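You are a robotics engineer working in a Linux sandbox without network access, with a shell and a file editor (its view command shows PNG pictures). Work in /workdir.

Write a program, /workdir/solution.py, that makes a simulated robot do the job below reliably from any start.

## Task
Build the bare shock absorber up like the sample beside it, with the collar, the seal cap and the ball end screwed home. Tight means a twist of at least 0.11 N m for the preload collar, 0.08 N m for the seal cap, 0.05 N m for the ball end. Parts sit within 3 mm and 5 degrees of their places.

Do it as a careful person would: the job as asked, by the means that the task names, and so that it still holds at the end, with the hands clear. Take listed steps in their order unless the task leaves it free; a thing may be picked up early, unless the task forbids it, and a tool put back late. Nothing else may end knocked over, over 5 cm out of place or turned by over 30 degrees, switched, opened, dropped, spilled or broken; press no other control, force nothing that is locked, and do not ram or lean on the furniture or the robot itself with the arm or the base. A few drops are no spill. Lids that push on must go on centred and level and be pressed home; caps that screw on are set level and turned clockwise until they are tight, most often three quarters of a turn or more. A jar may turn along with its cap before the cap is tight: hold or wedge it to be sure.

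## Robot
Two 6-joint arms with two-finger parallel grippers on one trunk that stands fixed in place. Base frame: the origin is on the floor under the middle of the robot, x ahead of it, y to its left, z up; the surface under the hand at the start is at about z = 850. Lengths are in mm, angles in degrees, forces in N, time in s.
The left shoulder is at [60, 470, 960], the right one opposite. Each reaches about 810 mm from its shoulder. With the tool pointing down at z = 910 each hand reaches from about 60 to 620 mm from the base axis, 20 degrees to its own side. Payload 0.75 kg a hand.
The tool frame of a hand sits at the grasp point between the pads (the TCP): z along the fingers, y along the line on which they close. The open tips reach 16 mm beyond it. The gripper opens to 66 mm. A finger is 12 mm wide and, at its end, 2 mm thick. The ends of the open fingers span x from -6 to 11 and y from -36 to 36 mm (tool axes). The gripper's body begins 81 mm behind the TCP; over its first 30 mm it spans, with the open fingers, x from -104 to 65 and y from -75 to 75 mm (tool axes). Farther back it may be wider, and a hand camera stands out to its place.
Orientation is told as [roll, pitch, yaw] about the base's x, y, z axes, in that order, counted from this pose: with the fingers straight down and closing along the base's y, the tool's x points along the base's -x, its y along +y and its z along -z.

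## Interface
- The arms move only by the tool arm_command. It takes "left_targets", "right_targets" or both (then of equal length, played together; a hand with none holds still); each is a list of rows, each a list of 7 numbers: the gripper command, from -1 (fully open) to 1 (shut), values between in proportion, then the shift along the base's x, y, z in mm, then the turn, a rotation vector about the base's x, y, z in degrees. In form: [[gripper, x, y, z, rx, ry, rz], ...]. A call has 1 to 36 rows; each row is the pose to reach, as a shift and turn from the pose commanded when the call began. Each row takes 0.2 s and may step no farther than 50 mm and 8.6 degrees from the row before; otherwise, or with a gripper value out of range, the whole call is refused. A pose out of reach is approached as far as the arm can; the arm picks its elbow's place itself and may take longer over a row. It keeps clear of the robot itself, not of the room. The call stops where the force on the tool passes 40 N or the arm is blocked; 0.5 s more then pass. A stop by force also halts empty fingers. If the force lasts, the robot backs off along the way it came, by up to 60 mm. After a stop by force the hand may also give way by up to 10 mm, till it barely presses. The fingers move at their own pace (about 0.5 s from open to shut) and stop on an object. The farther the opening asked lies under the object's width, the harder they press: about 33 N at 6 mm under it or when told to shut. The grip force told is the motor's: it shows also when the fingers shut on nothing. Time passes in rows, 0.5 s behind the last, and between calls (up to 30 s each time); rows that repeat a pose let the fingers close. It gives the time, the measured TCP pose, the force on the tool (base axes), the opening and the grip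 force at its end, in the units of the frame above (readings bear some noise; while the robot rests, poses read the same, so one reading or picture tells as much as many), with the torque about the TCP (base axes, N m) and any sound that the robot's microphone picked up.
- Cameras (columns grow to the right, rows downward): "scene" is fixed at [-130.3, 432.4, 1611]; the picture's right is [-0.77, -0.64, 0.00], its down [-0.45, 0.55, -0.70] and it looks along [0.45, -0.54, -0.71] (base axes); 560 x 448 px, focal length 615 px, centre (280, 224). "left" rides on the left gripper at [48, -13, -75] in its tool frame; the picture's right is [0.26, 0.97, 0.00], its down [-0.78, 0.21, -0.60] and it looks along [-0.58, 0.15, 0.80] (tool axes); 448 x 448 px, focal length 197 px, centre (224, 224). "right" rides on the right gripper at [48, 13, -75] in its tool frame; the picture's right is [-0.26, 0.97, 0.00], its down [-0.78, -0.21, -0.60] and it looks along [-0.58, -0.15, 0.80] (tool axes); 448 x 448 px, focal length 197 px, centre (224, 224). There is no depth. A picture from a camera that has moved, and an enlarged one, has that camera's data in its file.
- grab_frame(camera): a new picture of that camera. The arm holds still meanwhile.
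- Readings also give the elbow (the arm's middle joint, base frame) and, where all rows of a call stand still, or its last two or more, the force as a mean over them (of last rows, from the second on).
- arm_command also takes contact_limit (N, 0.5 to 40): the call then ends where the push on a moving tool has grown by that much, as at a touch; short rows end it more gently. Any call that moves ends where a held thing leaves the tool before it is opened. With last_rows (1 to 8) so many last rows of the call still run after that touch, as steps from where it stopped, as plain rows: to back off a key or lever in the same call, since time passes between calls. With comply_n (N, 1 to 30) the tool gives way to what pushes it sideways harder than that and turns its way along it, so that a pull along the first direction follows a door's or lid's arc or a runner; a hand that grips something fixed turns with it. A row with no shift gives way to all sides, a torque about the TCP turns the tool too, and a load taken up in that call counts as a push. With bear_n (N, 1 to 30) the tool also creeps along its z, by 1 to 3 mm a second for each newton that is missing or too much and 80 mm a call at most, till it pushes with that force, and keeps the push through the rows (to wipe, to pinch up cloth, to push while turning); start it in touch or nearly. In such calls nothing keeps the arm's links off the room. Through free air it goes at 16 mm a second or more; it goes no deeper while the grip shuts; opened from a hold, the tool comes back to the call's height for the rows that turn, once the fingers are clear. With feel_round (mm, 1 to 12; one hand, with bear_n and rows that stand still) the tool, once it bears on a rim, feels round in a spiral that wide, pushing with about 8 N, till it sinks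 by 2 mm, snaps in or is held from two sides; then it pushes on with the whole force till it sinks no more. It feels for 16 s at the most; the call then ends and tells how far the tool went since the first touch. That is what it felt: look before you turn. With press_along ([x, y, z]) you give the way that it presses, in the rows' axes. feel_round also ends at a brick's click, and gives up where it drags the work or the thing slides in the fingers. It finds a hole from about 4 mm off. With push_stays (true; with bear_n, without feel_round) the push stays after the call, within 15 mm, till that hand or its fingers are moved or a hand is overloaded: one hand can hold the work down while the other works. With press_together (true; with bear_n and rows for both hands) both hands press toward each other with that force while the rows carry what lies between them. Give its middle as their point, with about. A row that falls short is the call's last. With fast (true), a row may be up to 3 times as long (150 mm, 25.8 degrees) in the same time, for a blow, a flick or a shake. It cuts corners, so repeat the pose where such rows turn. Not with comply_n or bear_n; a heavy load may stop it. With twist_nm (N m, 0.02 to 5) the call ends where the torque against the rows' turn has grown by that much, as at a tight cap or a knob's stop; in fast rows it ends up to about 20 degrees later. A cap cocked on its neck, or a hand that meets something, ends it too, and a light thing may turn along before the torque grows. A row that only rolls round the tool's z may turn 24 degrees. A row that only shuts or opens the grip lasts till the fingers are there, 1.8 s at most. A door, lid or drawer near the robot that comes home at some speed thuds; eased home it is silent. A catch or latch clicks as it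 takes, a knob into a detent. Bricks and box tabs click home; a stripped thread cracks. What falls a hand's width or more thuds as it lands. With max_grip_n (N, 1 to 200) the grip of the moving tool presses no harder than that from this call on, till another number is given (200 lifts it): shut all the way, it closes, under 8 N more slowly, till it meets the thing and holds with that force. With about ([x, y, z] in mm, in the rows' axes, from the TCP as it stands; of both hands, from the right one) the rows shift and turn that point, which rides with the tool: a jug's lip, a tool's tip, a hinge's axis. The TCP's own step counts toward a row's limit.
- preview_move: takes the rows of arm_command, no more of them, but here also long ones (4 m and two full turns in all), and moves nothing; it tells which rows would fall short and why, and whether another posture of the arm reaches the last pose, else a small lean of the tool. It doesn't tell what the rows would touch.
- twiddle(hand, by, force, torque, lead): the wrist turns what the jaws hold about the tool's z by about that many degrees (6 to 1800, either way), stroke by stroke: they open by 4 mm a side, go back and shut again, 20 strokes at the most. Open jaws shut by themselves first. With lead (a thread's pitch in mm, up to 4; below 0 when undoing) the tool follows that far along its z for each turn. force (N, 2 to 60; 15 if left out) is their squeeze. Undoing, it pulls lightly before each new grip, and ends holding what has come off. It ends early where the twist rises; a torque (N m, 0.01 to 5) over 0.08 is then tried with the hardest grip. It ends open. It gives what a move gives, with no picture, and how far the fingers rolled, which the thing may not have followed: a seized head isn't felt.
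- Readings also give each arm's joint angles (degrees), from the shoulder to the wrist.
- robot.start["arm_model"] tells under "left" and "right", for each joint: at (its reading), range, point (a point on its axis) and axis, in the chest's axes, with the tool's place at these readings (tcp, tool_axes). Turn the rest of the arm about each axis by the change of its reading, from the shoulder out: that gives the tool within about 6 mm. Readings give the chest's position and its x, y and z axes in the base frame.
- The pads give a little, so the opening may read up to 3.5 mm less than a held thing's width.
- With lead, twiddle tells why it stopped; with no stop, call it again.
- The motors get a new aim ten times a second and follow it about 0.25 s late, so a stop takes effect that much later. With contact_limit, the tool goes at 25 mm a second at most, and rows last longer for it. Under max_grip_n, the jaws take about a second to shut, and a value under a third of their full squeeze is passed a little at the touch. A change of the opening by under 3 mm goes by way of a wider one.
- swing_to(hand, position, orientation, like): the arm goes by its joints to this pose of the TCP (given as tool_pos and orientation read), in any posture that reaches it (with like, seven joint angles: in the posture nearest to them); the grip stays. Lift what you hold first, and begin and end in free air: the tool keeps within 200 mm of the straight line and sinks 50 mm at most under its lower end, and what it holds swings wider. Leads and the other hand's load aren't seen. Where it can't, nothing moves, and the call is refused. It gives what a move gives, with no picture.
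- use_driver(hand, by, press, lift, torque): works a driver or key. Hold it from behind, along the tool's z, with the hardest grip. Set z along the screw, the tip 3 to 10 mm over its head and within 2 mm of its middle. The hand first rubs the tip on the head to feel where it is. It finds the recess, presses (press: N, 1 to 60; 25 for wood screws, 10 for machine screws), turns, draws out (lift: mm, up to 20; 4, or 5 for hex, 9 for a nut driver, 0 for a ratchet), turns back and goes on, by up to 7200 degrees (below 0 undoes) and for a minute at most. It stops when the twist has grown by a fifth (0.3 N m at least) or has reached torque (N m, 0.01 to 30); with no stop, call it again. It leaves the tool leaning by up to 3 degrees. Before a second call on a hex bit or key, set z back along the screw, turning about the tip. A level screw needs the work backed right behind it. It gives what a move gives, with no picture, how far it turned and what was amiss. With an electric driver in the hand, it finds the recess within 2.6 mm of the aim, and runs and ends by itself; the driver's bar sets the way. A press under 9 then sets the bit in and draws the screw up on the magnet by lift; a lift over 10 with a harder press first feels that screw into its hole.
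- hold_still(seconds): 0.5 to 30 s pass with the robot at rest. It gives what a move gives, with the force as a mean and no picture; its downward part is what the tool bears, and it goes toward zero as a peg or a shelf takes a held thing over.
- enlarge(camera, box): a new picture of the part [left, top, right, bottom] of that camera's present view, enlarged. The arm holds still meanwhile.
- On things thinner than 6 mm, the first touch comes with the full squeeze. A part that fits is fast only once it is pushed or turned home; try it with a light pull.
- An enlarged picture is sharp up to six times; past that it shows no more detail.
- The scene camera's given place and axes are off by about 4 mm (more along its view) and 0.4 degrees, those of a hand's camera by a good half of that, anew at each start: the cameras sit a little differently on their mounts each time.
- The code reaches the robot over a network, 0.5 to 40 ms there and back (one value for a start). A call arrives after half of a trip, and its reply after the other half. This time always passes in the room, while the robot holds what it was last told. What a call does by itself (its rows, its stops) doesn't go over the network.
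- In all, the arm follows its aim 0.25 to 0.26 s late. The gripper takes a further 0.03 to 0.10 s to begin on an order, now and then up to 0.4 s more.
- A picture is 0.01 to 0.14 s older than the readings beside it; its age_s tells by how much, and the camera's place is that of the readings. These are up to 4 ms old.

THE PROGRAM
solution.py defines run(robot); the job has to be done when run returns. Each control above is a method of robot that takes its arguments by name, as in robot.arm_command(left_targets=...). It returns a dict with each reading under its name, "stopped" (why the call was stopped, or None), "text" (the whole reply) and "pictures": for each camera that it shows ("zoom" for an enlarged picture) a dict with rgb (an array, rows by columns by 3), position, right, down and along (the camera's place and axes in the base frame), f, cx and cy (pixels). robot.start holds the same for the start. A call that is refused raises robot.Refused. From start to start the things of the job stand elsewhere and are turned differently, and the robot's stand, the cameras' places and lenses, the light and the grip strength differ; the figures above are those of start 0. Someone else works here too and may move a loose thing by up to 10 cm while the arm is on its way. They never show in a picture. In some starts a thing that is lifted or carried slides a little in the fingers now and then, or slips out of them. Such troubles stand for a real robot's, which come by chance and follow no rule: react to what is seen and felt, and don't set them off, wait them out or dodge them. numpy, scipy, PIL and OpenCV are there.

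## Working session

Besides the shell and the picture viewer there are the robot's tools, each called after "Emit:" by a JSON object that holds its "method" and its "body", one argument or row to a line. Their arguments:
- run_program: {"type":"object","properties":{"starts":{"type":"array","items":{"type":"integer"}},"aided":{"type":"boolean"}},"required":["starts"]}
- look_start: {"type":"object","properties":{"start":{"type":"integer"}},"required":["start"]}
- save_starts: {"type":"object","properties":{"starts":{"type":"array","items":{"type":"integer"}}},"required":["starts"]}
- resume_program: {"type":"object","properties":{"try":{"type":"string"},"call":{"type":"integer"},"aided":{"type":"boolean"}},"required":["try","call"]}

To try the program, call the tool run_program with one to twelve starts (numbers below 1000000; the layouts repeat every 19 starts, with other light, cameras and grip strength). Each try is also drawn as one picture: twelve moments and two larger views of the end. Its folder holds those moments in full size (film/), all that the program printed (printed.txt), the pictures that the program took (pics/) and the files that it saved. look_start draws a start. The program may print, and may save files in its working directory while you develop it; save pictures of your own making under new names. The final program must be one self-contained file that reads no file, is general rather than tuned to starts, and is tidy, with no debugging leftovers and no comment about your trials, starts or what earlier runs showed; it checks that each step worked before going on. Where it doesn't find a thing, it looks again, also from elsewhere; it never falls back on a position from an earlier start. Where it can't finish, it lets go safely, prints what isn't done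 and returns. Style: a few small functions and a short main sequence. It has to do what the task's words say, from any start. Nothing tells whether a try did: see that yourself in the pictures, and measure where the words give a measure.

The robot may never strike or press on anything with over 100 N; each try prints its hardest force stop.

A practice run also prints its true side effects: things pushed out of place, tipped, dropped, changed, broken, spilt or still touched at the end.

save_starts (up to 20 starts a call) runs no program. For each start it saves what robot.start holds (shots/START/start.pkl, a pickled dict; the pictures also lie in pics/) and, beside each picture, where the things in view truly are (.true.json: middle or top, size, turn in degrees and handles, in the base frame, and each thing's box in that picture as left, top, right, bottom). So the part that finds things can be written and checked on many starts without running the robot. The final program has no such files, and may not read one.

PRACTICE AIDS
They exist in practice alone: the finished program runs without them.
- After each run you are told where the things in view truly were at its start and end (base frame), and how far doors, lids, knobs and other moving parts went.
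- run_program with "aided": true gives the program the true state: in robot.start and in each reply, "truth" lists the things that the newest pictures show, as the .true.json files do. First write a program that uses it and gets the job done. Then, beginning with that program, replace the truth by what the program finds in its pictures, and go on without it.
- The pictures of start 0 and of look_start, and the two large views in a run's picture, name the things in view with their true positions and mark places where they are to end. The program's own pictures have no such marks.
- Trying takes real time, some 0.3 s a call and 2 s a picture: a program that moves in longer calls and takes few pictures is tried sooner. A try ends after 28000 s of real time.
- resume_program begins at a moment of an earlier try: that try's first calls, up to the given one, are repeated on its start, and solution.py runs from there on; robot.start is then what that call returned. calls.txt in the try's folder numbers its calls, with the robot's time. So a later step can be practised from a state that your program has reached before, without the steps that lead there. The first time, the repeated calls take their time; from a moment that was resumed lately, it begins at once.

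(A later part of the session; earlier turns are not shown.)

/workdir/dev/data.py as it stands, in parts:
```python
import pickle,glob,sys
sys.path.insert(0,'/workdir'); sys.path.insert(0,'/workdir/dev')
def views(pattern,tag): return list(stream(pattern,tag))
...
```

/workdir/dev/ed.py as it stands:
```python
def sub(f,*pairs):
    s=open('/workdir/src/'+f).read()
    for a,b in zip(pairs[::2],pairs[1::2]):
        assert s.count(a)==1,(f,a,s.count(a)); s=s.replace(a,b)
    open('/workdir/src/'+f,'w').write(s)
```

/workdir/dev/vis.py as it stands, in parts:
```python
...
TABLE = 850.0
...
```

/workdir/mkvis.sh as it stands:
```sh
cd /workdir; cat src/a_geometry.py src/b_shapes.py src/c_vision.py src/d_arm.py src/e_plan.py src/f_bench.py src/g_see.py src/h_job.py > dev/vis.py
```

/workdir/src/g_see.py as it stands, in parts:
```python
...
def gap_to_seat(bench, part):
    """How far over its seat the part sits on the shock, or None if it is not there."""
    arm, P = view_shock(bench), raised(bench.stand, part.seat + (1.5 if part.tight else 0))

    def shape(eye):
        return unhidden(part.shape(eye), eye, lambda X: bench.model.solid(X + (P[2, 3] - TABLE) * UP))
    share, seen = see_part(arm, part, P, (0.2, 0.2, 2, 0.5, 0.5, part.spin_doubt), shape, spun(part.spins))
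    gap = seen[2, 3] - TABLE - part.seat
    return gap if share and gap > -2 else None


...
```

```bash
cd /workdir; sed -n 1,460p dev/vis.py
```

```text
"""Builds the bare shock absorber up like the sample beside it.

Lengths are in mm, angles in degrees; poses are 4 x 4 matrices. Things are
found by fitting edge models to the hand cameras' pictures, and every sighting
of the stand also calibrates the arm that took the picture.
"""
from collections import Counter
from dataclasses import dataclass
from itertools import cycle, islice, product

import cv2
import numpy as np
from scipy.optimize import least_squares
from scipy.spatial.transform import Rotation

inv, norm = np.linalg.inv, np.linalg.norm
UP = np.array([0.0, 0.0, 1.0])
DOWNWARD = np.diag([-1.0, 1.0, -1.0])


class Trouble(Exception):
    """A step did not work."""


# ---------------------------------------------------------------- poses

def turn(vector):
    return Rotation.from_rotvec(vector, degrees=True).as_matrix()


def turn_vector(R):
    return Rotation.from_matrix(R).as_rotvec(degrees=True)


def pose(p=(0, 0, 0), R=np.eye(3)):
    T = np.eye(4)
    T[:3, :3], T[:3, 3] = R, p
    return T


def twist(x):
    return pose(x[:3], turn(x[3:]))


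def untwist(T):
    return np.r_[T[:3, 3], turn_vector(T[:3, :3])]


def step_between(A, B):
    """Shift and turn from pose A to pose B, in the base's axes."""
    return np.r_[B[:3, 3] - A[:3, 3], turn_vector(B[:3, :3] @ A[:3, :3].T)]


def apply(T, X):
    return np.asarray(X, float) @ T[:3, :3].T + T[:3, 3]


def unit(v):
    return v / (norm(v, axis=-1, keepdims=True) + 1e-12)


def about(point, R):
    return pose(point - R @ point, R)


def raised(T, height):
    return pose(height * UP) @ T


def uprighting(axis):
    """The least turn that makes this axis point up."""
    return Rotation.align_vectors([UP], [axis])[0].as_matrix()


def tilt_of(T):
    return np.degrees(np.arccos(np.clip(T[2, 2], -1, 1)))


def heading(way):
    return np.degrees(np.arctan2(way[1], way[0]))


def lies(P):
    return tilt_of(P) > 50


# ---------------------------------------------------------------- shapes
# A shape is a function from the eye's place to the edges seen from there,
# as rows of [point, tangent]. A profile is an outline as (radius, height).

def line(a, b, n):
    a, b = np.array(a, float), np.array(b, float)
    return np.hstack([a + (b - a) * np.linspace(0.06, 0.94, n)[:, None], np.tile(unit(b - a), (n, 1))])


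def circle(r, z, n, x=0.0, y=0.0):
    c, s = np.cos(np.arange(n) * 2 * np.pi / n), np.sin(np.arange(n) * 2 * np.pi / n)
    return np.c_[x + r * c, y + r * s, np.full(n, z), -s, c, np.zeros(n)]


def flanks(low, high, n, eye, y=0.0):
    """The two outlines of an upright cone between two rims."""
    (r0, z0), (r1, z1), way = low, high, eye[:2] - [0, y]
    half = np.arccos(np.clip((r0 + (r1 - r0) * (eye[2] - z0) / (z1 - z0)) / norm(way), -1, 1))
    sides = [np.array([np.cos(a), np.sin(a)]) for a in np.arctan2(way[1], way[0]) + np.array([half, -half])]
    return np.vstack([line([*(r0 * u + [0, y]), z0], [*(r1 * u + [0, y]), z1], n) for u in sides])


def placed(shape, T):
    """The shape, moved to the pose T."""
    def moved(eye):
        edges = shape(apply(inv(T), eye))
        return np.c_[apply(T, edges[:, :3]), edges[:, 3:] @ T[:3, :3].T]
    return moved


def in_column(X, profile, y=0.0):
    r, z = np.transpose(profile)
    return np.hypot(X[..., 0], X[..., 1] - y) + 0.12 < np.interp(X[..., 2], z, r, 0, 0)


def unhidden(edges, eye, solid, steps=np.r_[0.6:24:0.6, 24:170:2.0]):
    """The edges whose lines of sight are free of the solid at these distances towards the eye."""
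    return edges[~solid(edges[:, None, :3] + unit(eye - edges[:, :3])[:, None] * steps[:, None]).any(1)]


TIPS = 18.1   # how far the fingertips reach along the tool's z


def finger_edges(width):
    edges = []
    for s in (-1, 1):
        y = s * width / 2
        edges += [line([8.15, y, TIPS], [-1.59, y, TIPS], 12), line([-1.59, y, TIPS], [-13.53, y + s * 3.33, -14], 20),
                  line([8.15, y + s * 2.06, TIPS], [12.65, y + s * 11.6, -4], 20)]
    return np.vstack(edges)


def in_fingers(X, width):
    x, out, back = X[..., 0], abs(X[..., 1]) - width / 2, TIPS + 0.3 - X[..., 2]
    return ((back > 0) & (out > 0.1 * back - 0.2) & (out < 2.4 + 0.5 * back)
            & (x > -2 - 0.37 * back) & (x < np.minimum(8.4 + 0.22 * back, 26)))


SAMPLE_Y, SHAFT_TOP, BODY_TOP = 95.5, 134.4, 80.1
BARE = [(12.45, 0), (12.45, 33), (10.23, 34), (10.23, 78.55), (9.06, BODY_TOP), (5.6, 80.2), (5.6, 87.14),
        (2, 87.2), (2, 133), (1.2, SHAFT_TOP)]
SAMPLE = [(12.45, 0), (12.45, 34), (14.1, 34.1), (14.1, 50.6), (12.3, 50.7), (12.3, 117), (14.05, 117.03),
          (14.05, 124.2), (6, 124.3), (6, 138), (7.4, 145), (6, 152)]


class Stand:
    """The stand, with its origin on the table under the bare shock; the sample stands along y."""
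    colour, spots = "red", circle(10, 122, 10, y=SAMPLE_Y)[:, :3]

    def __init__(self):
        self.mounted = []

    def solid(self, X):
        beside = abs(abs(X[..., 1] - SAMPLE_Y / 2) - SAMPLE_Y / 2)
        blocks = (X[..., 2] < 21.75) & (abs(X[..., 0]) < 17.4) & (beside < 21.4)
        parts = [in_column(X - part.seat * UP, part.profile) for part in self.mounted]
        return np.any([blocks, in_column(X, BARE), in_column(X, SAMPLE, SAMPLE_Y), *parts], axis=0)

    def shape(self, eye):
        edges = [line([-27, y, 4.8], [27, y, 4.8], 20) for y in (-44.77, 140.28)]
        for s in (-1, 1):
            edges.append(line([s * 29.72, -41, 4.8], [s * 29.72, 136, 4.8], 60))
            for y in (-38.23, 133.74):
                edges += [circle(3.4, 4.8, 12, s * 23.13, y), circle(1.19, 5.9, 6, s * 23.13, y)]
            for y in (0, SAMPLE_Y):
                edges += [line([s * 17.59, y - 19, 21.75], [s * 17.59, y + 19, 21.75], 12),
                          line([-15, y + s * 21.62, 21.75], [15, y + s * 21.62, 21.75], 10)]
        edges += [flanks((12.45, 22), (12.45, 33), 4, eye, y) for y in (0, SAMPLE_Y)]
        edges += [circle(12.45, 32.93, 30), flanks((10.23, 48), (10.23, 78.5), 12, eye), circle(10.23, 78.55, 30),
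                  circle(9.06, BODY_TOP, 30), circle(5.6, 87.14, 20), flanks((2.02, 88), (2.02, 124), 14, eye),
                  circle(1.22, SHAFT_TOP, 10), flanks((6, 124), (6, 134), 4, eye, SAMPLE_Y)]
        edges += [circle(14.06, z, 32, y=SAMPLE_Y) for z in (43.52, 117.03, 124.2)]
        return unhidden(np.vstack(edges), eye, self.solid)


@dataclass(frozen=True)
class Part:
    """A round part, with its origin in the middle of its underside."""
    name: str
    colour: str
    profile: tuple
    bore: float         # radius of its hole
    rims: tuple         # edges that show, as (radius, height)
    seat: float         # height of its underside on the finished shock
    hold: float         # height on it at which the pads take it
    tight: float = 0.0  # twist that it is screwed to, in N m
    sure: float = 0.6   # likeness by which it is told from other things; less will do where the colour is rare
    spins, spin_doubt = (0,), 0.1   # turns about its axis in which it looks different

    @property
    def radius(self):
        return max(r for r, _ in self.profile)

    @property
    def height(self):
        return self.profile[-1][1]

    @property
    def spots(self):
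        """Points within it, at which a picture shows its colour."""
        r = (self.bore + self.profile[-1][0]) / 2
        return np.vstack([circle(r, z, 13)[:, :3] for z in (0.5, self.height - 0.5)])

    @property
    def on_side(self):
        """Its pose when it lies along x with its middle over the origin."""
        return pose([-self.height / 2, 0, self.radius], turn([0, 90, 0]))

    def footing(self, P):
        """The level frame under it when it has the pose P; x runs along it if it lies on its side."""
        if not lies(P):
            return pose(P[:3, 3])
        return pose(apply(P, self.height / 2 * UP) - self.radius * UP, turn(heading(P[:3, 2]) * UP))

    def fits(self, width):
        """Whether fingers that have stopped at this width can have it between them."""
        return -5 < width - 2 * self.radius < 2

    def solid(self, X):
        return in_column(X, self.profile) & (np.hypot(X[..., 0], X[..., 1]) > self.bore + 0.1)

    def shape(self, eye):
        edges = [circle(r, z, int(14 + 3 * r)) for r, z in self.rims]
        edges += [flanks(a, b, 4, eye) for a, b in zip(self.profile, self.profile[1:]) if b[1] - a[1] > 3]
        return unhidden(np.vstack(edges), eye, self.solid, np.r_[0.6:30:0.6])


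class Spring(Part):
    spins, spin_doubt = range(0, 360, 45), 20

    def wire(self, turns):
        z = np.interp(turns, [0, 0.9, 8.1, 9], [0.77, 2.47, 62.7, 64.4])
        return np.c_[11.68 * np.cos(2 * np.pi * turns), 11.68 * np.sin(2 * np.pi * turns), z]

    @property
    def spots(self):
        return self.wire(np.linspace(0, 9, 32))

    def shape(self, eye):
        turns = np.linspace(0, 8.99, 220)
        X = self.wire(turns)
        along = unit(self.wire(turns + 0.002) - X)
        aside = 0.77 * unit(np.cross(along, eye - X))
        return np.vstack([np.c_[X + aside, along], np.c_[X - aside, along]])


class BallEnd(Part):
    spins, spin_doubt = range(0, 180, 20), 10

    @property
    def spots(self):
        return np.vstack([circle(2.5, z, 4)[:, :3] for z in (3, 10, 25)])

    def solid(self, X):
        eye = (np.hypot(X[..., 0], X[..., 2] - 20.7) < 6.6) & (abs(X[..., 1]) < 2.95)
        return eye | in_column(X, self.profile[:2])

    def shape(self, eye):
        def disc(eye):
            return np.vstack([circle(6.7, -3.03, 64), circle(6.7, 3.03, 64), flanks((6.7, -3.03), (6.7, 3.03), 10, eye)])
        top = placed(disc, pose(20.7 * UP, turn([90, 0, 0])))(eye)
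        edges = [circle(5.97, 0, 64), flanks(*self.profile[:2], 12, eye), top[top[:, 2] > 18]]
        return unhidden(np.vstack(edges), eye, self.solid, np.r_[-28:28:0.5])   # it is black: only its outline shows


def ring(outer, bore, height):
    return ((outer, 0), (outer, height)), bore, tuple((r, z) for r in (outer, bore) for z in (0, height))


COLLAR = Part("preload collar", "purple", *ring(14.5, 10.75, 8.9), 34.2, 5.3, 0.11, sure=0.45)
SPACER = Part("spacer ring", "grey", *ring(14.09, 10.74, 7.3), 43.3, 5.0)
CAP = Part("seal cap", "silver", ((9.7, 0), (9.7, 8.6), (9.07, 9), (9.07, 10.83), (8.6, 11.47)), 2.3,
           ((7.5, 0), (9.7, 0), (9.07, 10.83), (8.6, 11.47), (2.68, 11.47)), 80.5, 5.5, 0.08, sure=0.55)
BUMP = Part("bump stop", "green", ((7.09, 0), (7.2, 6.2), (5.09, 10.7)), 2.3,
            ((2.7, 0), (7.09, 0), (7.2, 6.2), (5.09, 10.7), (2.68, 10.7), (2.38, 10.35)), 92.0, 7.2, sure=0.5)
SPRING = Spring("shock spring", "blue", ((12.45, 0), (12.45, 65.2)), 10.9, (), 51.0, 48.0, sure=0.5)
CUP = Part("spring cup", "red", ((10.4, 0), (10.4, 4.9), (13.97, 5), (13.97, 12.1)), 2.3,
           ((13.97, 5), (13.97, 12), (2.45, 12.2)), 112.0, 7.0)
BALL = BallEnd("ball end", "black", ((5.97, 0), (5.97, 12), (6.7, 21), (4, 27.4)), 2.1, (), 124.4, 7.0, 0.05)
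PARTS = (COLLAR, SPACER, CAP, BUMP, SPRING, CUP, BALL)


# ---------------------------------------------------------------- finding shapes in pictures
# T is the pose of a shape in the camera's frame; a doubt is a twist in the shape's frame.

def camera_pose(pic):
    return pose(pic["position"], turn(turn_vector(np.c_[pic["right"], pic["down"], pic["along"]])))


def project(pic, X):
    return X[..., :2] / np.maximum(X[..., 2:], 1.0) * pic["f"] + [pic["cx"], pic["cy"]]


def pixels(pic, X):
    """Rows and columns of these points in a map that has a border of one pixel round the picture."""
    uv = np.clip(project(pic, X) + 1, 0, np.array(pic["rgb"].shape[1::-1]) + 1).astype(int)
    return uv[..., 1], uv[..., 0]


def enlarged(robot, camera, X, margin):
    """A new picture that just shows the points X (camera frame)."""
    whole = robot.start["pictures"][camera]
    uv, full = project(whole, X), np.array(whole["rgb"].shape[1::-1])
    low, high = np.clip(uv.min(0) - margin, 0, full), np.clip(uv.max(0) + margin, 0, full)
    size = int(np.clip((high - low).max(), 75, full.min()))
    left, top = (int(a) for a in np.clip((low + high - size) / 2, 0, full - size))
    if size > 420:
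        return robot.grab_frame(camera=camera)["pictures"][camera]
    return robot.enlarge(camera=camera, box=[left, top, left + size, top + size])["pictures"]["zoom"]


def smooth(pic):
    if "smooth" not in pic:
        pic["smooth"] = cv2.GaussianBlur(pic["rgb"].astype(np.float32), (0, 0), 0.8)
    return pic["smooth"]


def colour_map(pic, colour):
    if colour not in pic:
        r, g, b = np.log(smooth(pic) + 12).transpose(2, 0, 1)
        red, blue, light = r - g, b - g, r - np.percentile(r, 75)
        pale = (abs(red) < 0.33) & (abs(blue + 0.1) < 0.27)
        bluer = (b - r > -0.6) & (b - r > cv2.blur(b - r, (15, 15)) + 0.15)   # thin wire blends with its ground
        masks = {"purple": (red > 0.15) & (blue > 0.1), "red": (red > 0.38) & (abs(blue + 0.1) < 0.3),
                 "green": (red < -0.05) & (blue < 0.1), "blue": ((red < 0.1) & (blue > 0.05) | bluer) & (light < -0.3),
                 "silver": pale & (light > -0.5), "grey": pale & (light > -0.9),
                 "black": (light < -0.6) & (blue < 0.15) & (red > -0.15), "wood": (red > 0.08) & (blue < -0.27)}
        pic[colour] = np.pad(masks[colour], 1)
    return pic[colour]


def colour_share(pic, thing, T, shifts=np.zeros(3)):
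    """The share of the thing's spots that have its colour, for each of these shifts (camera frame)."""
    return colour_map(pic, thing.colour)[pixels(pic, apply(T, thing.spots) + shifts[..., None, :])].mean(-1)


def in_picture(pic, T, edges):
    """The edge points that show in the picture, their pixels, and the edges' normals there."""
    X = apply(T, edges[:, :3])
    uv = project(pic, X)
    along = unit(project(pic, apply(T, edges[:, :3] + 0.1 * edges[:, 3:])) - uv)
    shown = ((uv > 3) & (uv < np.array(pic["rgb"].shape[1::-1]) - 3)).all(1)
    if "hides" in pic:
        shown &= ~pic["hides"](X)
    return edges[shown, :3], uv[shown], along[shown][:, ::-1] * [-1, 1]


def edge_cost(pic, X, normals, near):
    """From 0 to 1, how far the points X (camera frame) lie from edges that have these normals."""
    if "distances" not in pic:
        gx, gy = cv2.Sobel(smooth(pic), -1, 1, 0), cv2.Sobel(smooth(pic), -1, 0, 1)
        edge = cv2.Canny(gx.astype(np.int16), gy.astype(np.int16), 30, 60, L2gradient=True) > 0
        angle = 0.5 * np.arctan2(2 * (gx * gy).sum(2), (gx * gx - gy * gy).sum(2))
        masks = [~edge | (abs(np.sin(angle - k * np.pi / 12)) > 0.3) for k in range(12)]
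        maps = [cv2.distanceTransform(np.uint8(mask), cv2.DIST_L2, 3) for mask in masks]
        pic["distances"] = np.pad(maps, ((0, 0), (1, 1), (1, 1)), constant_values=99)
    bins = np.round(np.arctan2(normals[..., 1], normals[..., 0]) / np.pi * 12).astype(int) % 12
    return np.minimum(pic["distances"][(bins, *pixels(pic, X))] / near, 1).mean(-1)


def likeness(pic, shape, T):
    """From 0 to 1, how well the shape's edges lie on those of the picture."""
    edges = shape(inv(T)[:3, 3])
    X, _, normals = in_picture(pic, T, edges)
    if len(X) < 10:
        return 0.0
    return (1 - edge_cost(pic, apply(T, X), normals, max(2.5, pic["f"] / T[2, 3]))) * min(1, len(X) / len(edges) / 0.7)


def likely_poses(pic, camera, thing, rests, places, near):
    """The places at which the thing, lying in one of these ways, fits best: as (cost, pose), best first."""
    view, found = inv(camera), []
    for rest in rests:
        left = places[colour_share(pic, thing, view @ rest, places @ view[:3, :3].T) > 0.35]
        while len(left):   # a patch at a time, as the shape changes with the direction of view
            close = norm(left - left[0], axis=1) < 50
            patch, left = left[close], left[~close]
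            T = view @ pose(patch.mean(0)) @ rest
            edges = thing.shape(inv(T)[:3, 3])
            X, _, normals = (a[::max(1, len(a) // 60)] for a in in_picture(pic, T, edges))
            if len(X) > min(50, 0.5 * len(edges)):
                shifts = (patch - patch.mean(0)) @ view[:3, :3].T
                costs = edge_cost(pic, apply(T, X) + shifts[:, None], normals, near)
                costs += 0.3 * (1 - np.minimum(colour_share(pic, thing, T, shifts) / 0.7, 1))
                found.append((costs.min(), pose(patch[costs.argmin()]) @ rest))
    return sorted(found, key=lambda item: item[0])


def search_pose(pic, shape, T, doubt):
    """Coarse search round T by evolving a crowd of guesses. Gives the cost and the pose."""
    X, _, normals = (a[::max(1, len(a) // 130)] for a in in_picture(pic, T, shape(inv(T)[:3, 3])))
    if len(X) < 10:
        return 1.0, T
    middle, rng = T @ pose(X.mean(0)), np.random.default_rng(0)
    guesses = rng.normal(size=(8000, 6)) * doubt
    for heat in 0.82 ** np.arange(14):
        moved = apply(middle, (X - X.mean(0)) @ turn(guesses[:, 3:]).transpose(0, 2, 1) + guesses[:, None, :3])
        near = max(2.0, 0.3 * max(doubt[:3]) * heat * pic["f"] / middle[2, 3])
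        cost = edge_cost(pic, moved, normals, near) + 0.003 * ((guesses / doubt) ** 2).sum(1)
        best = np.argsort(cost)[:60]
        a, b, c = guesses[rng.choice(best, (3, 1000))]
        noise = rng.normal(size=a.shape) * doubt * heat * [0.1, 0.1, 0.15, 0.2, 0.2, 0.2]
        guesses = np.vstack([guesses[best], a + 0.4 * (b - c) + noise])
    return cost.min(), middle @ twist(guesses[0]) @ pose(-X.mean(0))


def nearest_edges(pic, uv, normals, reach):
    """Offset along each normal to the best edge nearby, and that edge's strength."""
    s = np.arange(-reach - 1, reach + 1.01, 0.5)
    P, aside = uv[:, None] + s[:, None] * normals[:, None] - 0.5, normals[:, None, ::-1] * [-1, 1]
    profile = np.mean([cv2.remap(smooth(pic), (P + k * aside).astype(np.float32), None, cv2.INTER_CUBIC,
                                 borderMode=cv2.BORDER_REPLICATE) for k in (-1.5, 0, 1.5)], axis=0)
    slope = norm(profile[:, 2:] - profile[:, :-2], axis=2)
    a, b, c, s = slope[:, :-2], slope[:, 1:-1], slope[:, 2:], s[2:-2]
    score = np.sqrt(b) * (b >= a) * (b >= c) * np.exp(-(s / reach) ** 2)
    k = np.arange(len(uv)), score.argmax(1)
    return s[k[1]] + 0.25 * (a - c)[k] / np.minimum((a - 2 * b + c)[k], -1e-6), b[k] * (score[k] > 0)


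def fit_edges(pic, shape, T, expected, doubt):
    """Refines T. Gives the share of the edges that were found, the pose and its information matrix."""
    prior = np.diag(1 / np.square(doubt))
    for reach in (1.5, 1, 0.7, 0.5, 0.4, 0.35, 0.35):
        edges = shape(inv(T)[:3, 3])
        X, uv, normals = in_picture(pic, T, edges)
        if len(X) < 10:
            return 0.0, T, prior
        C = apply(T, X)
        reach = max(1.8, reach * pic["f"] / np.median(C[:, 2]))
        offsets, strength = nearest_edges(pic, uv, normals, reach)
        slopes = (np.c_[normals, -(normals * C[:, :2]).sum(1) / C[:, 2]] * pic["f"] / C[:, 2:]) @ T[:3, :3]
        A, r = (a[strength > 3] / (0.3 * reach) for a in (np.c_[slopes, np.radians(np.cross(X, slopes))], offsets))
        x, pull = np.zeros(6), prior @ untwist(inv(T) @ expected)
        for _ in range(6):
            weighted = A.T * 0.3 / (1 + (r - A @ x) ** 2) ** 2
            x = np.linalg.solve(weighted @ A + prior, weighted @ r + pull)
        T = T @ twist(x)
    return (abs(r - A @ x) < 1.1).sum() / max(len(X), 0.7 * len(edges)), T, weighted @ A


def locate(pic, shape, guesses, doubt):
    """The best fit near any of the guesses, as fit_edges gives it."""
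    doubt = np.array(doubt, float)
    coarse = sorted(((*search_pose(pic, shape, T, doubt), T) for T in guesses), key=lambda item: item[0])
    return max((fit_edges(pic, shape, T, guess, doubt) for _, T, guess in coarse[:3]), key=lambda fit: fit[0])


# ---------------------------------------------------------------- an arm

JOINTS = [0, 1, 3, 4, 5, 6]
FRICTION = np.array([0.2, 0.55, 0.55, 0.08, 0.1, 0.4])   # how far each joint trails its command
SAG = np.array([0, -0.8, -0.7, 0, 0, 0])                 # how far it has to lead, to bear the arm's weight
CALIBRATION_DOUBT = np.array([1.5, 0.6, 0.8, 3, 1.5, 2, 15, 15, 3, 0.5, 0.5, 0.5, 0.25, 0.25, 0.25])
MODEL_NOISE = np.diag(np.square([0.6, 0.6, 0.6, 0.1, 0.1, 0.1]))
```

```bash
cd /workdir; python3 - <<'E'
import sys
sys.path.insert(0,'/workdir/dev')
from ed import sub
sub('g_see.py', """    gap = seen[2, 3] - TABLE - part.seat
    return gap if share and gap > -2 else None
""", """    gap = seen[2, 3] - TABLE - part.seat if share else -np.inf
    return gap if gap > -2 else None   # what fits lower down is the part under it
""")
E
bash mkvis.sh; cp dev/vis.py solution.py; sed -n 460,860p dev/vis.py
```

```text
MODEL_NOISE = np.diag(np.square([0.6, 0.6, 0.6, 0.1, 0.1, 0.1]))
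STIFFNESS = 75.0   # of shoulder and elbow, in N mm for each square degree
FULL_WIDTH = 66.0
REACH = 595.0   # from shoulder to wrist, with the elbow still bent


class Arm:
    """One arm with its hand and camera. Poses are true poses: readings corrected by the calibration."""

    def __init__(self, robot, side):
        self.robot, self.side, self.reading = robot, side, robot.start
        model = robot.start["arm_model"][side]
        chest = pose(robot.start["chest position"], np.transpose(robot.start["chest axes"]))
        self.zero, self.limits = np.array(model["at"])[JOINTS], np.array(model["range"])[JOINTS]
        self.limits[4, 0] = 16   # with the wrist straight, its joints cannot follow a path
        self.points = apply(chest, model["point"])[JOINTS]
        self.axes = unit(np.array(model["axis"]) @ chest[:3, :3].T)[JOINTS]
        self.first = chest @ pose(model["tcp"], turn(turn_vector(np.transpose(model["tool_axes"]))))
        self.shoulder, self.wrist = self.points[1], apply(inv(self.first), self.points[4])
        self.mount = inv(self.first) @ camera_pose(robot.start["pictures"][side])
        self.calibration = np.zeros(15)   # joint offsets, shift of the base, twist of the camera
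        self.fix = np.eye(4)              # what the last sighting showed beyond the calibration
        self.sightings = []
        self.command = self.inverse(pose(self.read("tool_pos") + 6 * UP, DOWNWARD), self.angles())[0]
        self.sag = self.command - self.angles()
        self.opening, self.parked = FULL_WIDTH, False
        self.held = None
        self.grip, self.spin = np.eye(4), np.eye(4)   # the held part's pose in the tool's frame is their product

    # kinematics

    def forward(self, q):
        """The tool's pose at joint angles q, and its change with them."""
        T, axes, points = np.eye(4), [], []
        for axis, point, R in zip(self.axes, self.points, turn(self.axes * (q - self.zero)[:, None])):
            axes.append(T[:3, :3] @ axis)
            points.append(apply(T, point))
            T = T @ about(point, R)
        T = T @ self.first
        return T, np.c_[np.radians(np.cross(axes, T[:3, 3] - points)), axes].T

    def inverse(self, T, q):
        """Joint angles near q for the uncorrected pose T, and by how much they miss it."""
        for _ in range(40):
            now, J = self.forward(q)
            miss = step_between(now, T)
            if norm(miss) < 0.01:
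                break
            step = np.linalg.solve(J.T @ J + 1e-3 * np.eye(6), J.T @ miss)
            q = q + step * min(1, 25 / abs(step).max())
            q[2] = max(q[2], 14)
        return q, norm(miss)

    def uncorrected(self, T):
        return pose(-self.calibration[6:9]) @ inv(self.fix) @ T

    def slack(self, T):
        """How much farther than to the pose T the arm could stretch."""
        return REACH - norm(apply(self.uncorrected(T), self.wrist) - self.shoulder)

    def angles_for(self, T, near=None, spare=0):
        """The joint readings at which the tool truly has the pose T, or None if it is out of reach."""
        if self.slack(T) < spare - 3:
            return None
        offsets, T = self.calibration[:6], self.uncorrected(T)
        if near is None:
            way, first = T[:2, 3] - self.shoulder[:2], self.first[:2, 3] - self.shoulder[:2]
            near = np.array([self.zero[0] + (heading(way) - heading(first)) * self.axes[0, 2], 15, 80, 0, 85, 0])
            roll = untwist(inv(self.forward(near)[0]) @ T)[5] * np.sign(self.axes[5] @ self.first[:3, 2])
            near[5] = np.clip(roll, -170, 170)
        q, miss = self.inverse(T, near + offsets)
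        q = q - offsets
        inside = (q > self.limits[:, 0] + 3 + spare).all() and (q < self.limits[:, 1] - 3 - spare).all()
        return q if miss < 0.3 and inside else None

    def read(self, name):
        return np.array(self.reading[f"{self.side}_{name}"])

    def angles(self):
        """The joint angles, made finer by the reading of the tool's place."""
        q = self.read("joint angles")[JOINTS]
        T, J = self.forward(q)
        return q + J[:3].T @ np.linalg.solve(J[:3] @ J[:3].T + np.eye(3), self.read("tool_pos") - T[:3, 3])

    def calibrated(self, q, calibration):
        return pose(calibration[6:9]) @ self.forward(q + calibration[:6])[0]

    def pose_at(self, q):
        return self.fix @ self.calibrated(q, self.calibration)

    def tool(self):
        return self.pose_at(self.angles())

    def lens(self):
        return twist(self.calibration[9:]) @ self.mount

    def tips(self):
        return apply(self.tool(), [0, 0, TIPS])

    def camera(self):
        return self.tool() @ self.lens()

    # motion

    def send(self, commands, turn_limit=8.0, **options):
        """Commands these joint angles in turn, in rows that are short enough."""
        rows, last = [], self.command
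        for q in commands:
            step = step_between(self.forward(last)[0], self.forward(q)[0])
            n = int(max(norm(step[:3]) / 46, norm(step[3:]) / turn_limit, abs(q - last).max() / 23)) + 1
            rows, last = rows + [last + (q - last) * (k + 1) / n for k in range(n)], q
        for piece in np.array_split(rows + rows[-1:], len(rows) // 36 + 1):
            origin, gripper = self.forward(self.command)[0], 1 - 2 * self.opening / FULL_WIDTH
            targets = [[gripper, *step_between(origin, self.forward(q)[0])] for q in piece]
            self.reading = self.robot.arm_command(**{f"{self.side}_targets": targets}, **options)
            self.command = piece[-1]
            if self.reading["stopped"] or abs(self.command - self.angles()).max() > 9:
                self.command, self.sag = self.angles(), SAG
                raise Trouble(self.reading["stopped"] or f"the {self.side} arm was held up")

    def play(self, path, touching=False):
        """Goes through these joint angles, each joint's command leading by its sag and friction."""
        before, commands = self.angles(), []
        lag = np.clip(self.command - self.sag - before, -FRICTION, FRICTION) * [0.5, 0.5, 0.5, 1, 1, 0.5]
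        for a, b in zip([before, *path], path):
            lag = np.where(abs(b - a) > 0.02, np.sign(b - a) * FRICTION, lag)
            commands.append(b + self.sag + lag)
        self.send(commands)
        if not touching:
            lag = self.command - self.sag - self.angles()
            self.sag = self.sag + lag - np.clip(lag, -FRICTION, FRICTION)

    def path_to(self, goal, pace, q0):
        """Joint angles along a straight line from q0 to the pose, pace mm apart."""
        T0, q1 = self.pose_at(q0), self.angles_for(goal)
        if q1 is None:
            raise Trouble(f"the {self.side} arm does not reach {goal[:3, 3].round()}")
        way = goal[:3, 3] - T0[:3, 3]
        turning = max(norm(step_between(T0, goal)[3:]), abs((q1 - q0)[5]) - abs((q1 - q0)[0]))
        n, path = int(max(norm(way) / pace, turning / 6)) + 1, []
        for t in np.arange(1, n + 1) / n:
            t = t - 0.25 * np.sin(2 * np.pi * t) / (2 * np.pi)
            near = q0 + t * (q1 - q0)
            q = self.angles_for(pose(T0[:3, 3] + t * way, self.pose_at(near)[:3, :3]), near, spare=-5)
            path.append(near if q is None else q)
        return path

    def move(self, *goals, pace=35, touching=False):
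        """Goes straight from pose to pose."""
        path = [self.angles()]
        for goal in goals:
            path += self.path_to(goal, pace, path[-1]) + [self.angles_for(goal)] * (goal is not goals[-1])
        self.play(path[1:], touching)

    def nudge(self, shift, lever, least):
        """Shifts the point at lever (tool frame) with the wrist, which is finest, or up and down with the elbow too."""
        q = self.angles()
        T, J = self.forward(q + self.calibration[:6])
        J = (J[:3] + np.radians(np.cross(J[3:].T, T[:3, :3] @ lever)).T)[:len(shift), 5 - len(shift):5]
        change = np.linalg.lstsq(J, shift, rcond=0.08)[0]
        q[5 - len(shift):5] += change * (abs(change) * norm(J, axis=0) > least)
        self.play([q])

    def settle(self, goal, within=0.55, height_within=1.2, lever=(0, 0, TIPS), tries=25):
        """Comes to rest with the point at lever where it is in the goal."""
        for k in range(tries):
            miss = apply(goal, lever) - apply(self.tool(), lever)
            if k < 3 and (norm(miss) > 3.5 or norm(step_between(self.tool(), goal)[3:]) > 1.5):
                self.move(goal)
            elif abs(miss[2]) > height_within:
                self.nudge(miss, lever, 0)
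            elif norm(miss[:2]) > within:
                self.nudge(miss[:2], lever, 0.6 * within)
            else:
                break

    def come_down(self, goal):
        """Aims from just over the goal, then sinks to it without pushing long on what it may touch there."""
        self.move(raised(goal, 7), pace=12)
        self.settle(raised(goal, 6), 1.2, 2.5)
        self.settle(goal, 2.0, 1.0, tries=4)

    def roll(self, by, step=23.0):
        """Turns the hand about its own axis, anticlockwise from above."""
        self.send([self.command + [0, 0, 0, 0, 0, np.sign(self.axes[5, 2]) * by]], step)

    def press(self, force):
        """Leans down on what the hand touches, by about this force beyond the joints' friction."""
        q, down = self.angles(), -self.forward(self.angles())[1][2]
        lead = np.sign(down) * FRICTION + force * down / STIFFNESS
        self.send([np.where([0, 1, 1, 0, 0, 0], q + self.sag + lead, self.command)])

    def twist(self):
        """The torque with which the wrist turns the hand clockwise, friction included."""
        return -self.read("wrist_torque") @ self.tool()[:3, 2]

    def set_opening(self, opening, **options):
        self.opening = float(np.clip(opening, 0, FULL_WIDTH))
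        rows = [[1 - 2 * self.opening / FULL_WIDTH, 0, 0, 0, 0, 0, 0]] * 2
        self.reading = self.robot.arm_command(**{f"{self.side}_targets": rows}, **options)
        return float(self.read("width"))

    # sight

    def look(self, points, margin=6, past_load=False):
        """A picture enlarged to show these points. It knows what the hand, and its load, hide in it."""
        lens, width, load, grip = self.lens(), self.read("width"), past_load and self.held, self.grip

        def hides(X):
            rays = apply(lens, unit(X)[:, None] * np.arange(30, 170, 1.0)[:, None])
            hidden = in_fingers(rays, width)
            if load:
                hidden |= in_column(apply(inv(grip), rays), [(load.radius + 1.5, z) for z in (-1, load.height + 1)])
            return hidden.any(1)
        return dict(enlarged(self.robot, self.side, apply(inv(self.camera()), points), margin), hides=hides)

    def find_fingers(self):
        """Finds from the fingertips how the camera really sits on the hand."""
        edges = finger_edges(self.read("width"))
        pic = enlarged(self.robot, self.side, apply(inv(self.mount), edges[:, :3]), 12)
        share, T, _ = locate(pic, lambda eye: edges, [inv(self.mount)], (2.5, 2.5, 2.5, 0.05, 0.05, 0.05))
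        if share < 0.6:
            raise Trouble(f"the {self.side} camera does not show the fingertips")
        self.mount = inv(T)

    def calibrate(self, anchor, seen, information):
        """Takes in that the pose anchor was seen at seen in the camera's frame."""
        noise = inv(information + 1e-3 * np.eye(6))
        self.sightings.append((self.angles(), seen, np.linalg.cholesky(inv(noise + MODEL_NOISE)).T))

        def miss(x, q, seen):
            return untwist(inv(anchor) @ self.calibrated(q, x) @ twist(x[9:]) @ self.mount @ seen)

        def misses(x):
            return np.r_[np.ravel([weight @ miss(x, q, seen) for q, seen, weight in self.sightings]), x / CALIBRATION_DOUBT]
        self.calibration = least_squares(misses, self.calibration, loss="soft_l1", f_scale=2, max_nfev=8).x
        rest = MODEL_NOISE @ inv(MODEL_NOISE + noise) @ miss(self.calibration, self.angles(), seen)
        self.fix = anchor @ inv(twist(rest)) @ inv(anchor)


# ---------------------------------------------------------------- planning grasps

TABLE = 850.0
CARRY_HEIGHT = 172.0   # over the table: clear of the sample
ARM_FOOT = 90.0        # radius of the column under a shoulder
HAND_BOXES = np.array([[-35, 0, -112, 35, 76, -77], [30, 0, -105, 68, 28, -60], [-115, 0, -160, -30, 28, -90],
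                       [-35, 0, -220, 35, 35, -110]], float)
FINGER_BOXES = np.array([[-6, 0, 8, 12, 8, TIPS], [-11, 0, -7, 17, 15, 8], [-17, 0, -27, 23, 25, -7],
                         [-26, 0, -77, 26, 30, -27]], float)


def hand_boxes(opening):
    """One half of the hand, as low and high corners in the tool's frame."""
    return np.vstack([HAND_BOXES, FINGER_BOXES + np.array([0, 1, 0] * 2) * opening / 2])


def corners(boxes):
    return np.array([[b[i], s * b[4], b[k]] for b in boxes for i in (0, 3) for s in (-1, 1) for k in (2, 5)])


def clearance(T, opening, balls):
    """How far the hand stays from obstacles that are given as rows of [centre, radius]."""
    X, boxes = apply(inv(T), balls[:, :3])[:, None], hand_boxes(opening)
    X[..., 1] = abs(X[..., 1])
    outside = np.maximum(boxes[:, :3] - X, X - boxes[:, 3:])
    return (norm(np.maximum(outside, 0), axis=2) + np.minimum(outside.max(2), 0) - balls[:, 3:]).min()


def column_balls(P, profile):
    r, z = np.transpose(profile)
    heights = np.linspace(min(r[0], z[-1]) / 2, z[-1] - min(r[-1], z[-1]) / 2, int(z[-1] / 6) + 1)
    return np.c_[apply(P, heights[:, None] * UP), np.interp(heights, z, r)]


def stand_balls(S):
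    rim = [line([s * 27, -45, 2], [s * 27, 140, 2], 24) for s in (-1, 1)]
    rim += [line([-30, y, 2], [30, y, 2], 8) for y in (-42, 137)]
    rim += [line([s * 15, y - 22, 19], [s * 15, y + 22, 19], 6) for s in (-1, 1) for y in (0, SAMPLE_Y)]
    X = apply(S, np.vstack(rim)[:, :3])
    return np.vstack([np.c_[X, np.full(len(X), 3.0)], column_balls(S @ pose([0, SAMPLE_Y, 0]), SAMPLE)])


def lowest_tip(T, width=0):
    return apply(T, [[x, s * width / 2, TIPS] for x in (-1.6, 8.2) for s in (-1, 1)])[:, 2].min()


def grip_for(hold, lean, off_axis=2.5):
    """A part's footing in the tool's frame, when it is taken at this height by a hand that leans by so much."""
    R = turn([0, -lean, 0]) @ DOWNWARD
    T = pose(hold * UP - R @ [off_axis, 0, TIPS - 3], R)
    return inv(raised(T, max(0, min(hold - 3, 3.2) - lowest_tip(T))))


def overhang(arm):
    """How much higher the held part has to be let go, for the fingertips to stay over what it will rest on."""
    return max(0, 1 - lowest_tip(inv(arm.grip), arm.read("width")))


def holding(P, yaw, grip):
    """The tool's pose when a part that is held with this grip is at P, turned about its axis by yaw."""
    return P @ pose(R=turn(yaw * UP)) @ inv(grip)


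def within_reach(arm, T, pivot=(0, 0, TIPS)):
    """T, leaning outwards about the pivot (tool frame) as little as the arm needs."""
    point = apply(T, pivot)
    axis = unit(np.cross(point - arm.shoulder, UP))
    for lean in range(0, 50, 2):
        leaning = about(point, turn(lean * axis)) @ T
        if arm.slack(leaning) > 0:
            break
    return leaning


def aloft(arm, T):
    """T raised until the fingers and what they hold are over everything, and straightened if the wrist needs it."""
    for share in np.linspace(0, 1, 11):
        high = about(apply(T, [0, 0, TIPS]), turn(share * turn_vector(uprighting(-T[:3, 2])))) @ T
        lowest = min(apply(high, [0, 0, TIPS])[2], (high @ arm.grip)[2, 3] if arm.held else np.inf)
        high = within_reach(arm, raised(high, max(0, TABLE + CARRY_HEIGHT - lowest)))
        if arm.angles_for(high) is not None:
            break
    return high


def bearing(arm, point):
    return heading(point - arm.shoulder)


def lookout(arm, target, height, swing=0):
    """A pose in which the fingers point at the target from this far."""
    T = pose(target + (height + TIPS) * UP, turn((bearing(arm, target) / 2 + swing) * UP) @ DOWNWARD)
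    return within_reach(arm, T, (0, 0, height + TIPS))


def strain(arm, T, opening, room, least=4.0):
    """How awkward the pose is in the room, which is (obstacles, far end of the free bench)."""
    balls, far = room
    twisted = np.degrees(np.arccos(unit(T[:2, 0]) @ unit(arm.shoulder[:2] - apply(T, arm.wrist)[:2])))
    if arm.slack(T) < 2 or twisted > 162:
        return np.inf
    X = apply(T, corners(hand_boxes(opening)))
    gap = min(clearance(T, opening, balls), X[:8 * len(HAND_BOXES), 2].min() - TABLE,
              norm((X - arm.shoulder)[:, :2], axis=1).min() - ARM_FOOT)
    if gap < least:
        return np.inf
    return max(0, 20 - gap) ** 2 / 40 + max(0, X[:, 0].max() - far) ** 2 / 150 + (twisted / 120) ** 2


def best_yaw(arm, places, grip, opening, room, yaws=range(-180, 180, 10)):
    """The cost and yaw of the easiest way to hold a part at each of these places."""
    options = [(sum(strain(arm, holding(P, yaw, grip), opening, room) for P in places) / len(places), yaw)
               for yaw in yaws]
    for cost, yaw in sorted(options):
        if cost < np.inf and all(arm.angles_for(holding(P, yaw, grip), spare=3) is not None for P in places):
            return cost, yaw
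    return np.inf, 0


# ---------------------------------------------------------------- the bench

TILES = [(10, y, 0) for y in (-60, 150, -260, 330)] + [   # places to look at from the stand, and the hand's swing
    (x, y, swing) for x, swing in ((-70, 40), (100, -40)) for y in (40, -140, 220, -320, 400)]


class Bench:
    """What is known of the bench: where the stand and the loose parts are, and what is mounted."""

    def __init__(self, robot):
        self.robot = robot
        self.arms = [Arm(robot, "left"), Arm(robot, "right")]
        self.stand, self.model, self.loose = None, Stand(), {}
        self.tiles = cycle(TILES)
        self.lost = set()   # parts that have gone missing, and may have fallen over
        self.far = 0.0   # the bench is known to be free up to this x
        self.tried = Counter()   # grasps by part, arm and lean

    def nearest_arm(self, point):
        return min(self.arms, key=lambda arm: norm(arm.shoulder - point) + 60 * (not arm.sightings))

    def room(self, part, mounting=False):
        """The obstacles to the hand while it takes this part from the table, or mounts it."""
        balls = [stand_balls(self.stand)] + [column_balls(P, p.profile) for p, P in self.loose.items() if p is not part]
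        if mounting:   # the shaft goes between the fingers, up to the palm
            balls.append(column_balls(self.stand, BARE)[-8:] - [0, 0, 0, 9])
        else:
            balls.append(column_balls(self.stand, BARE))
            balls += [column_balls(raised(self.stand, p.seat), p.profile) for p in self.model.mounted]
        return np.vstack(balls), self.far

    def travel(self, arm, T):
        """Brings the hand over T by way of the carrying height, with the other arm out of the way."""
        for other in self.arms:
            if other is not arm and not other.parked:
                self.park(other)
        arm.parked = False
        arm.move(aloft(arm, arm.tool()), aloft(arm, T))

    def park(self, arm):
        arm.move(aloft(arm, arm.tool()), pose(arm.shoulder + [220, 0, 200], DOWNWARD))
        arm.parked = True
```

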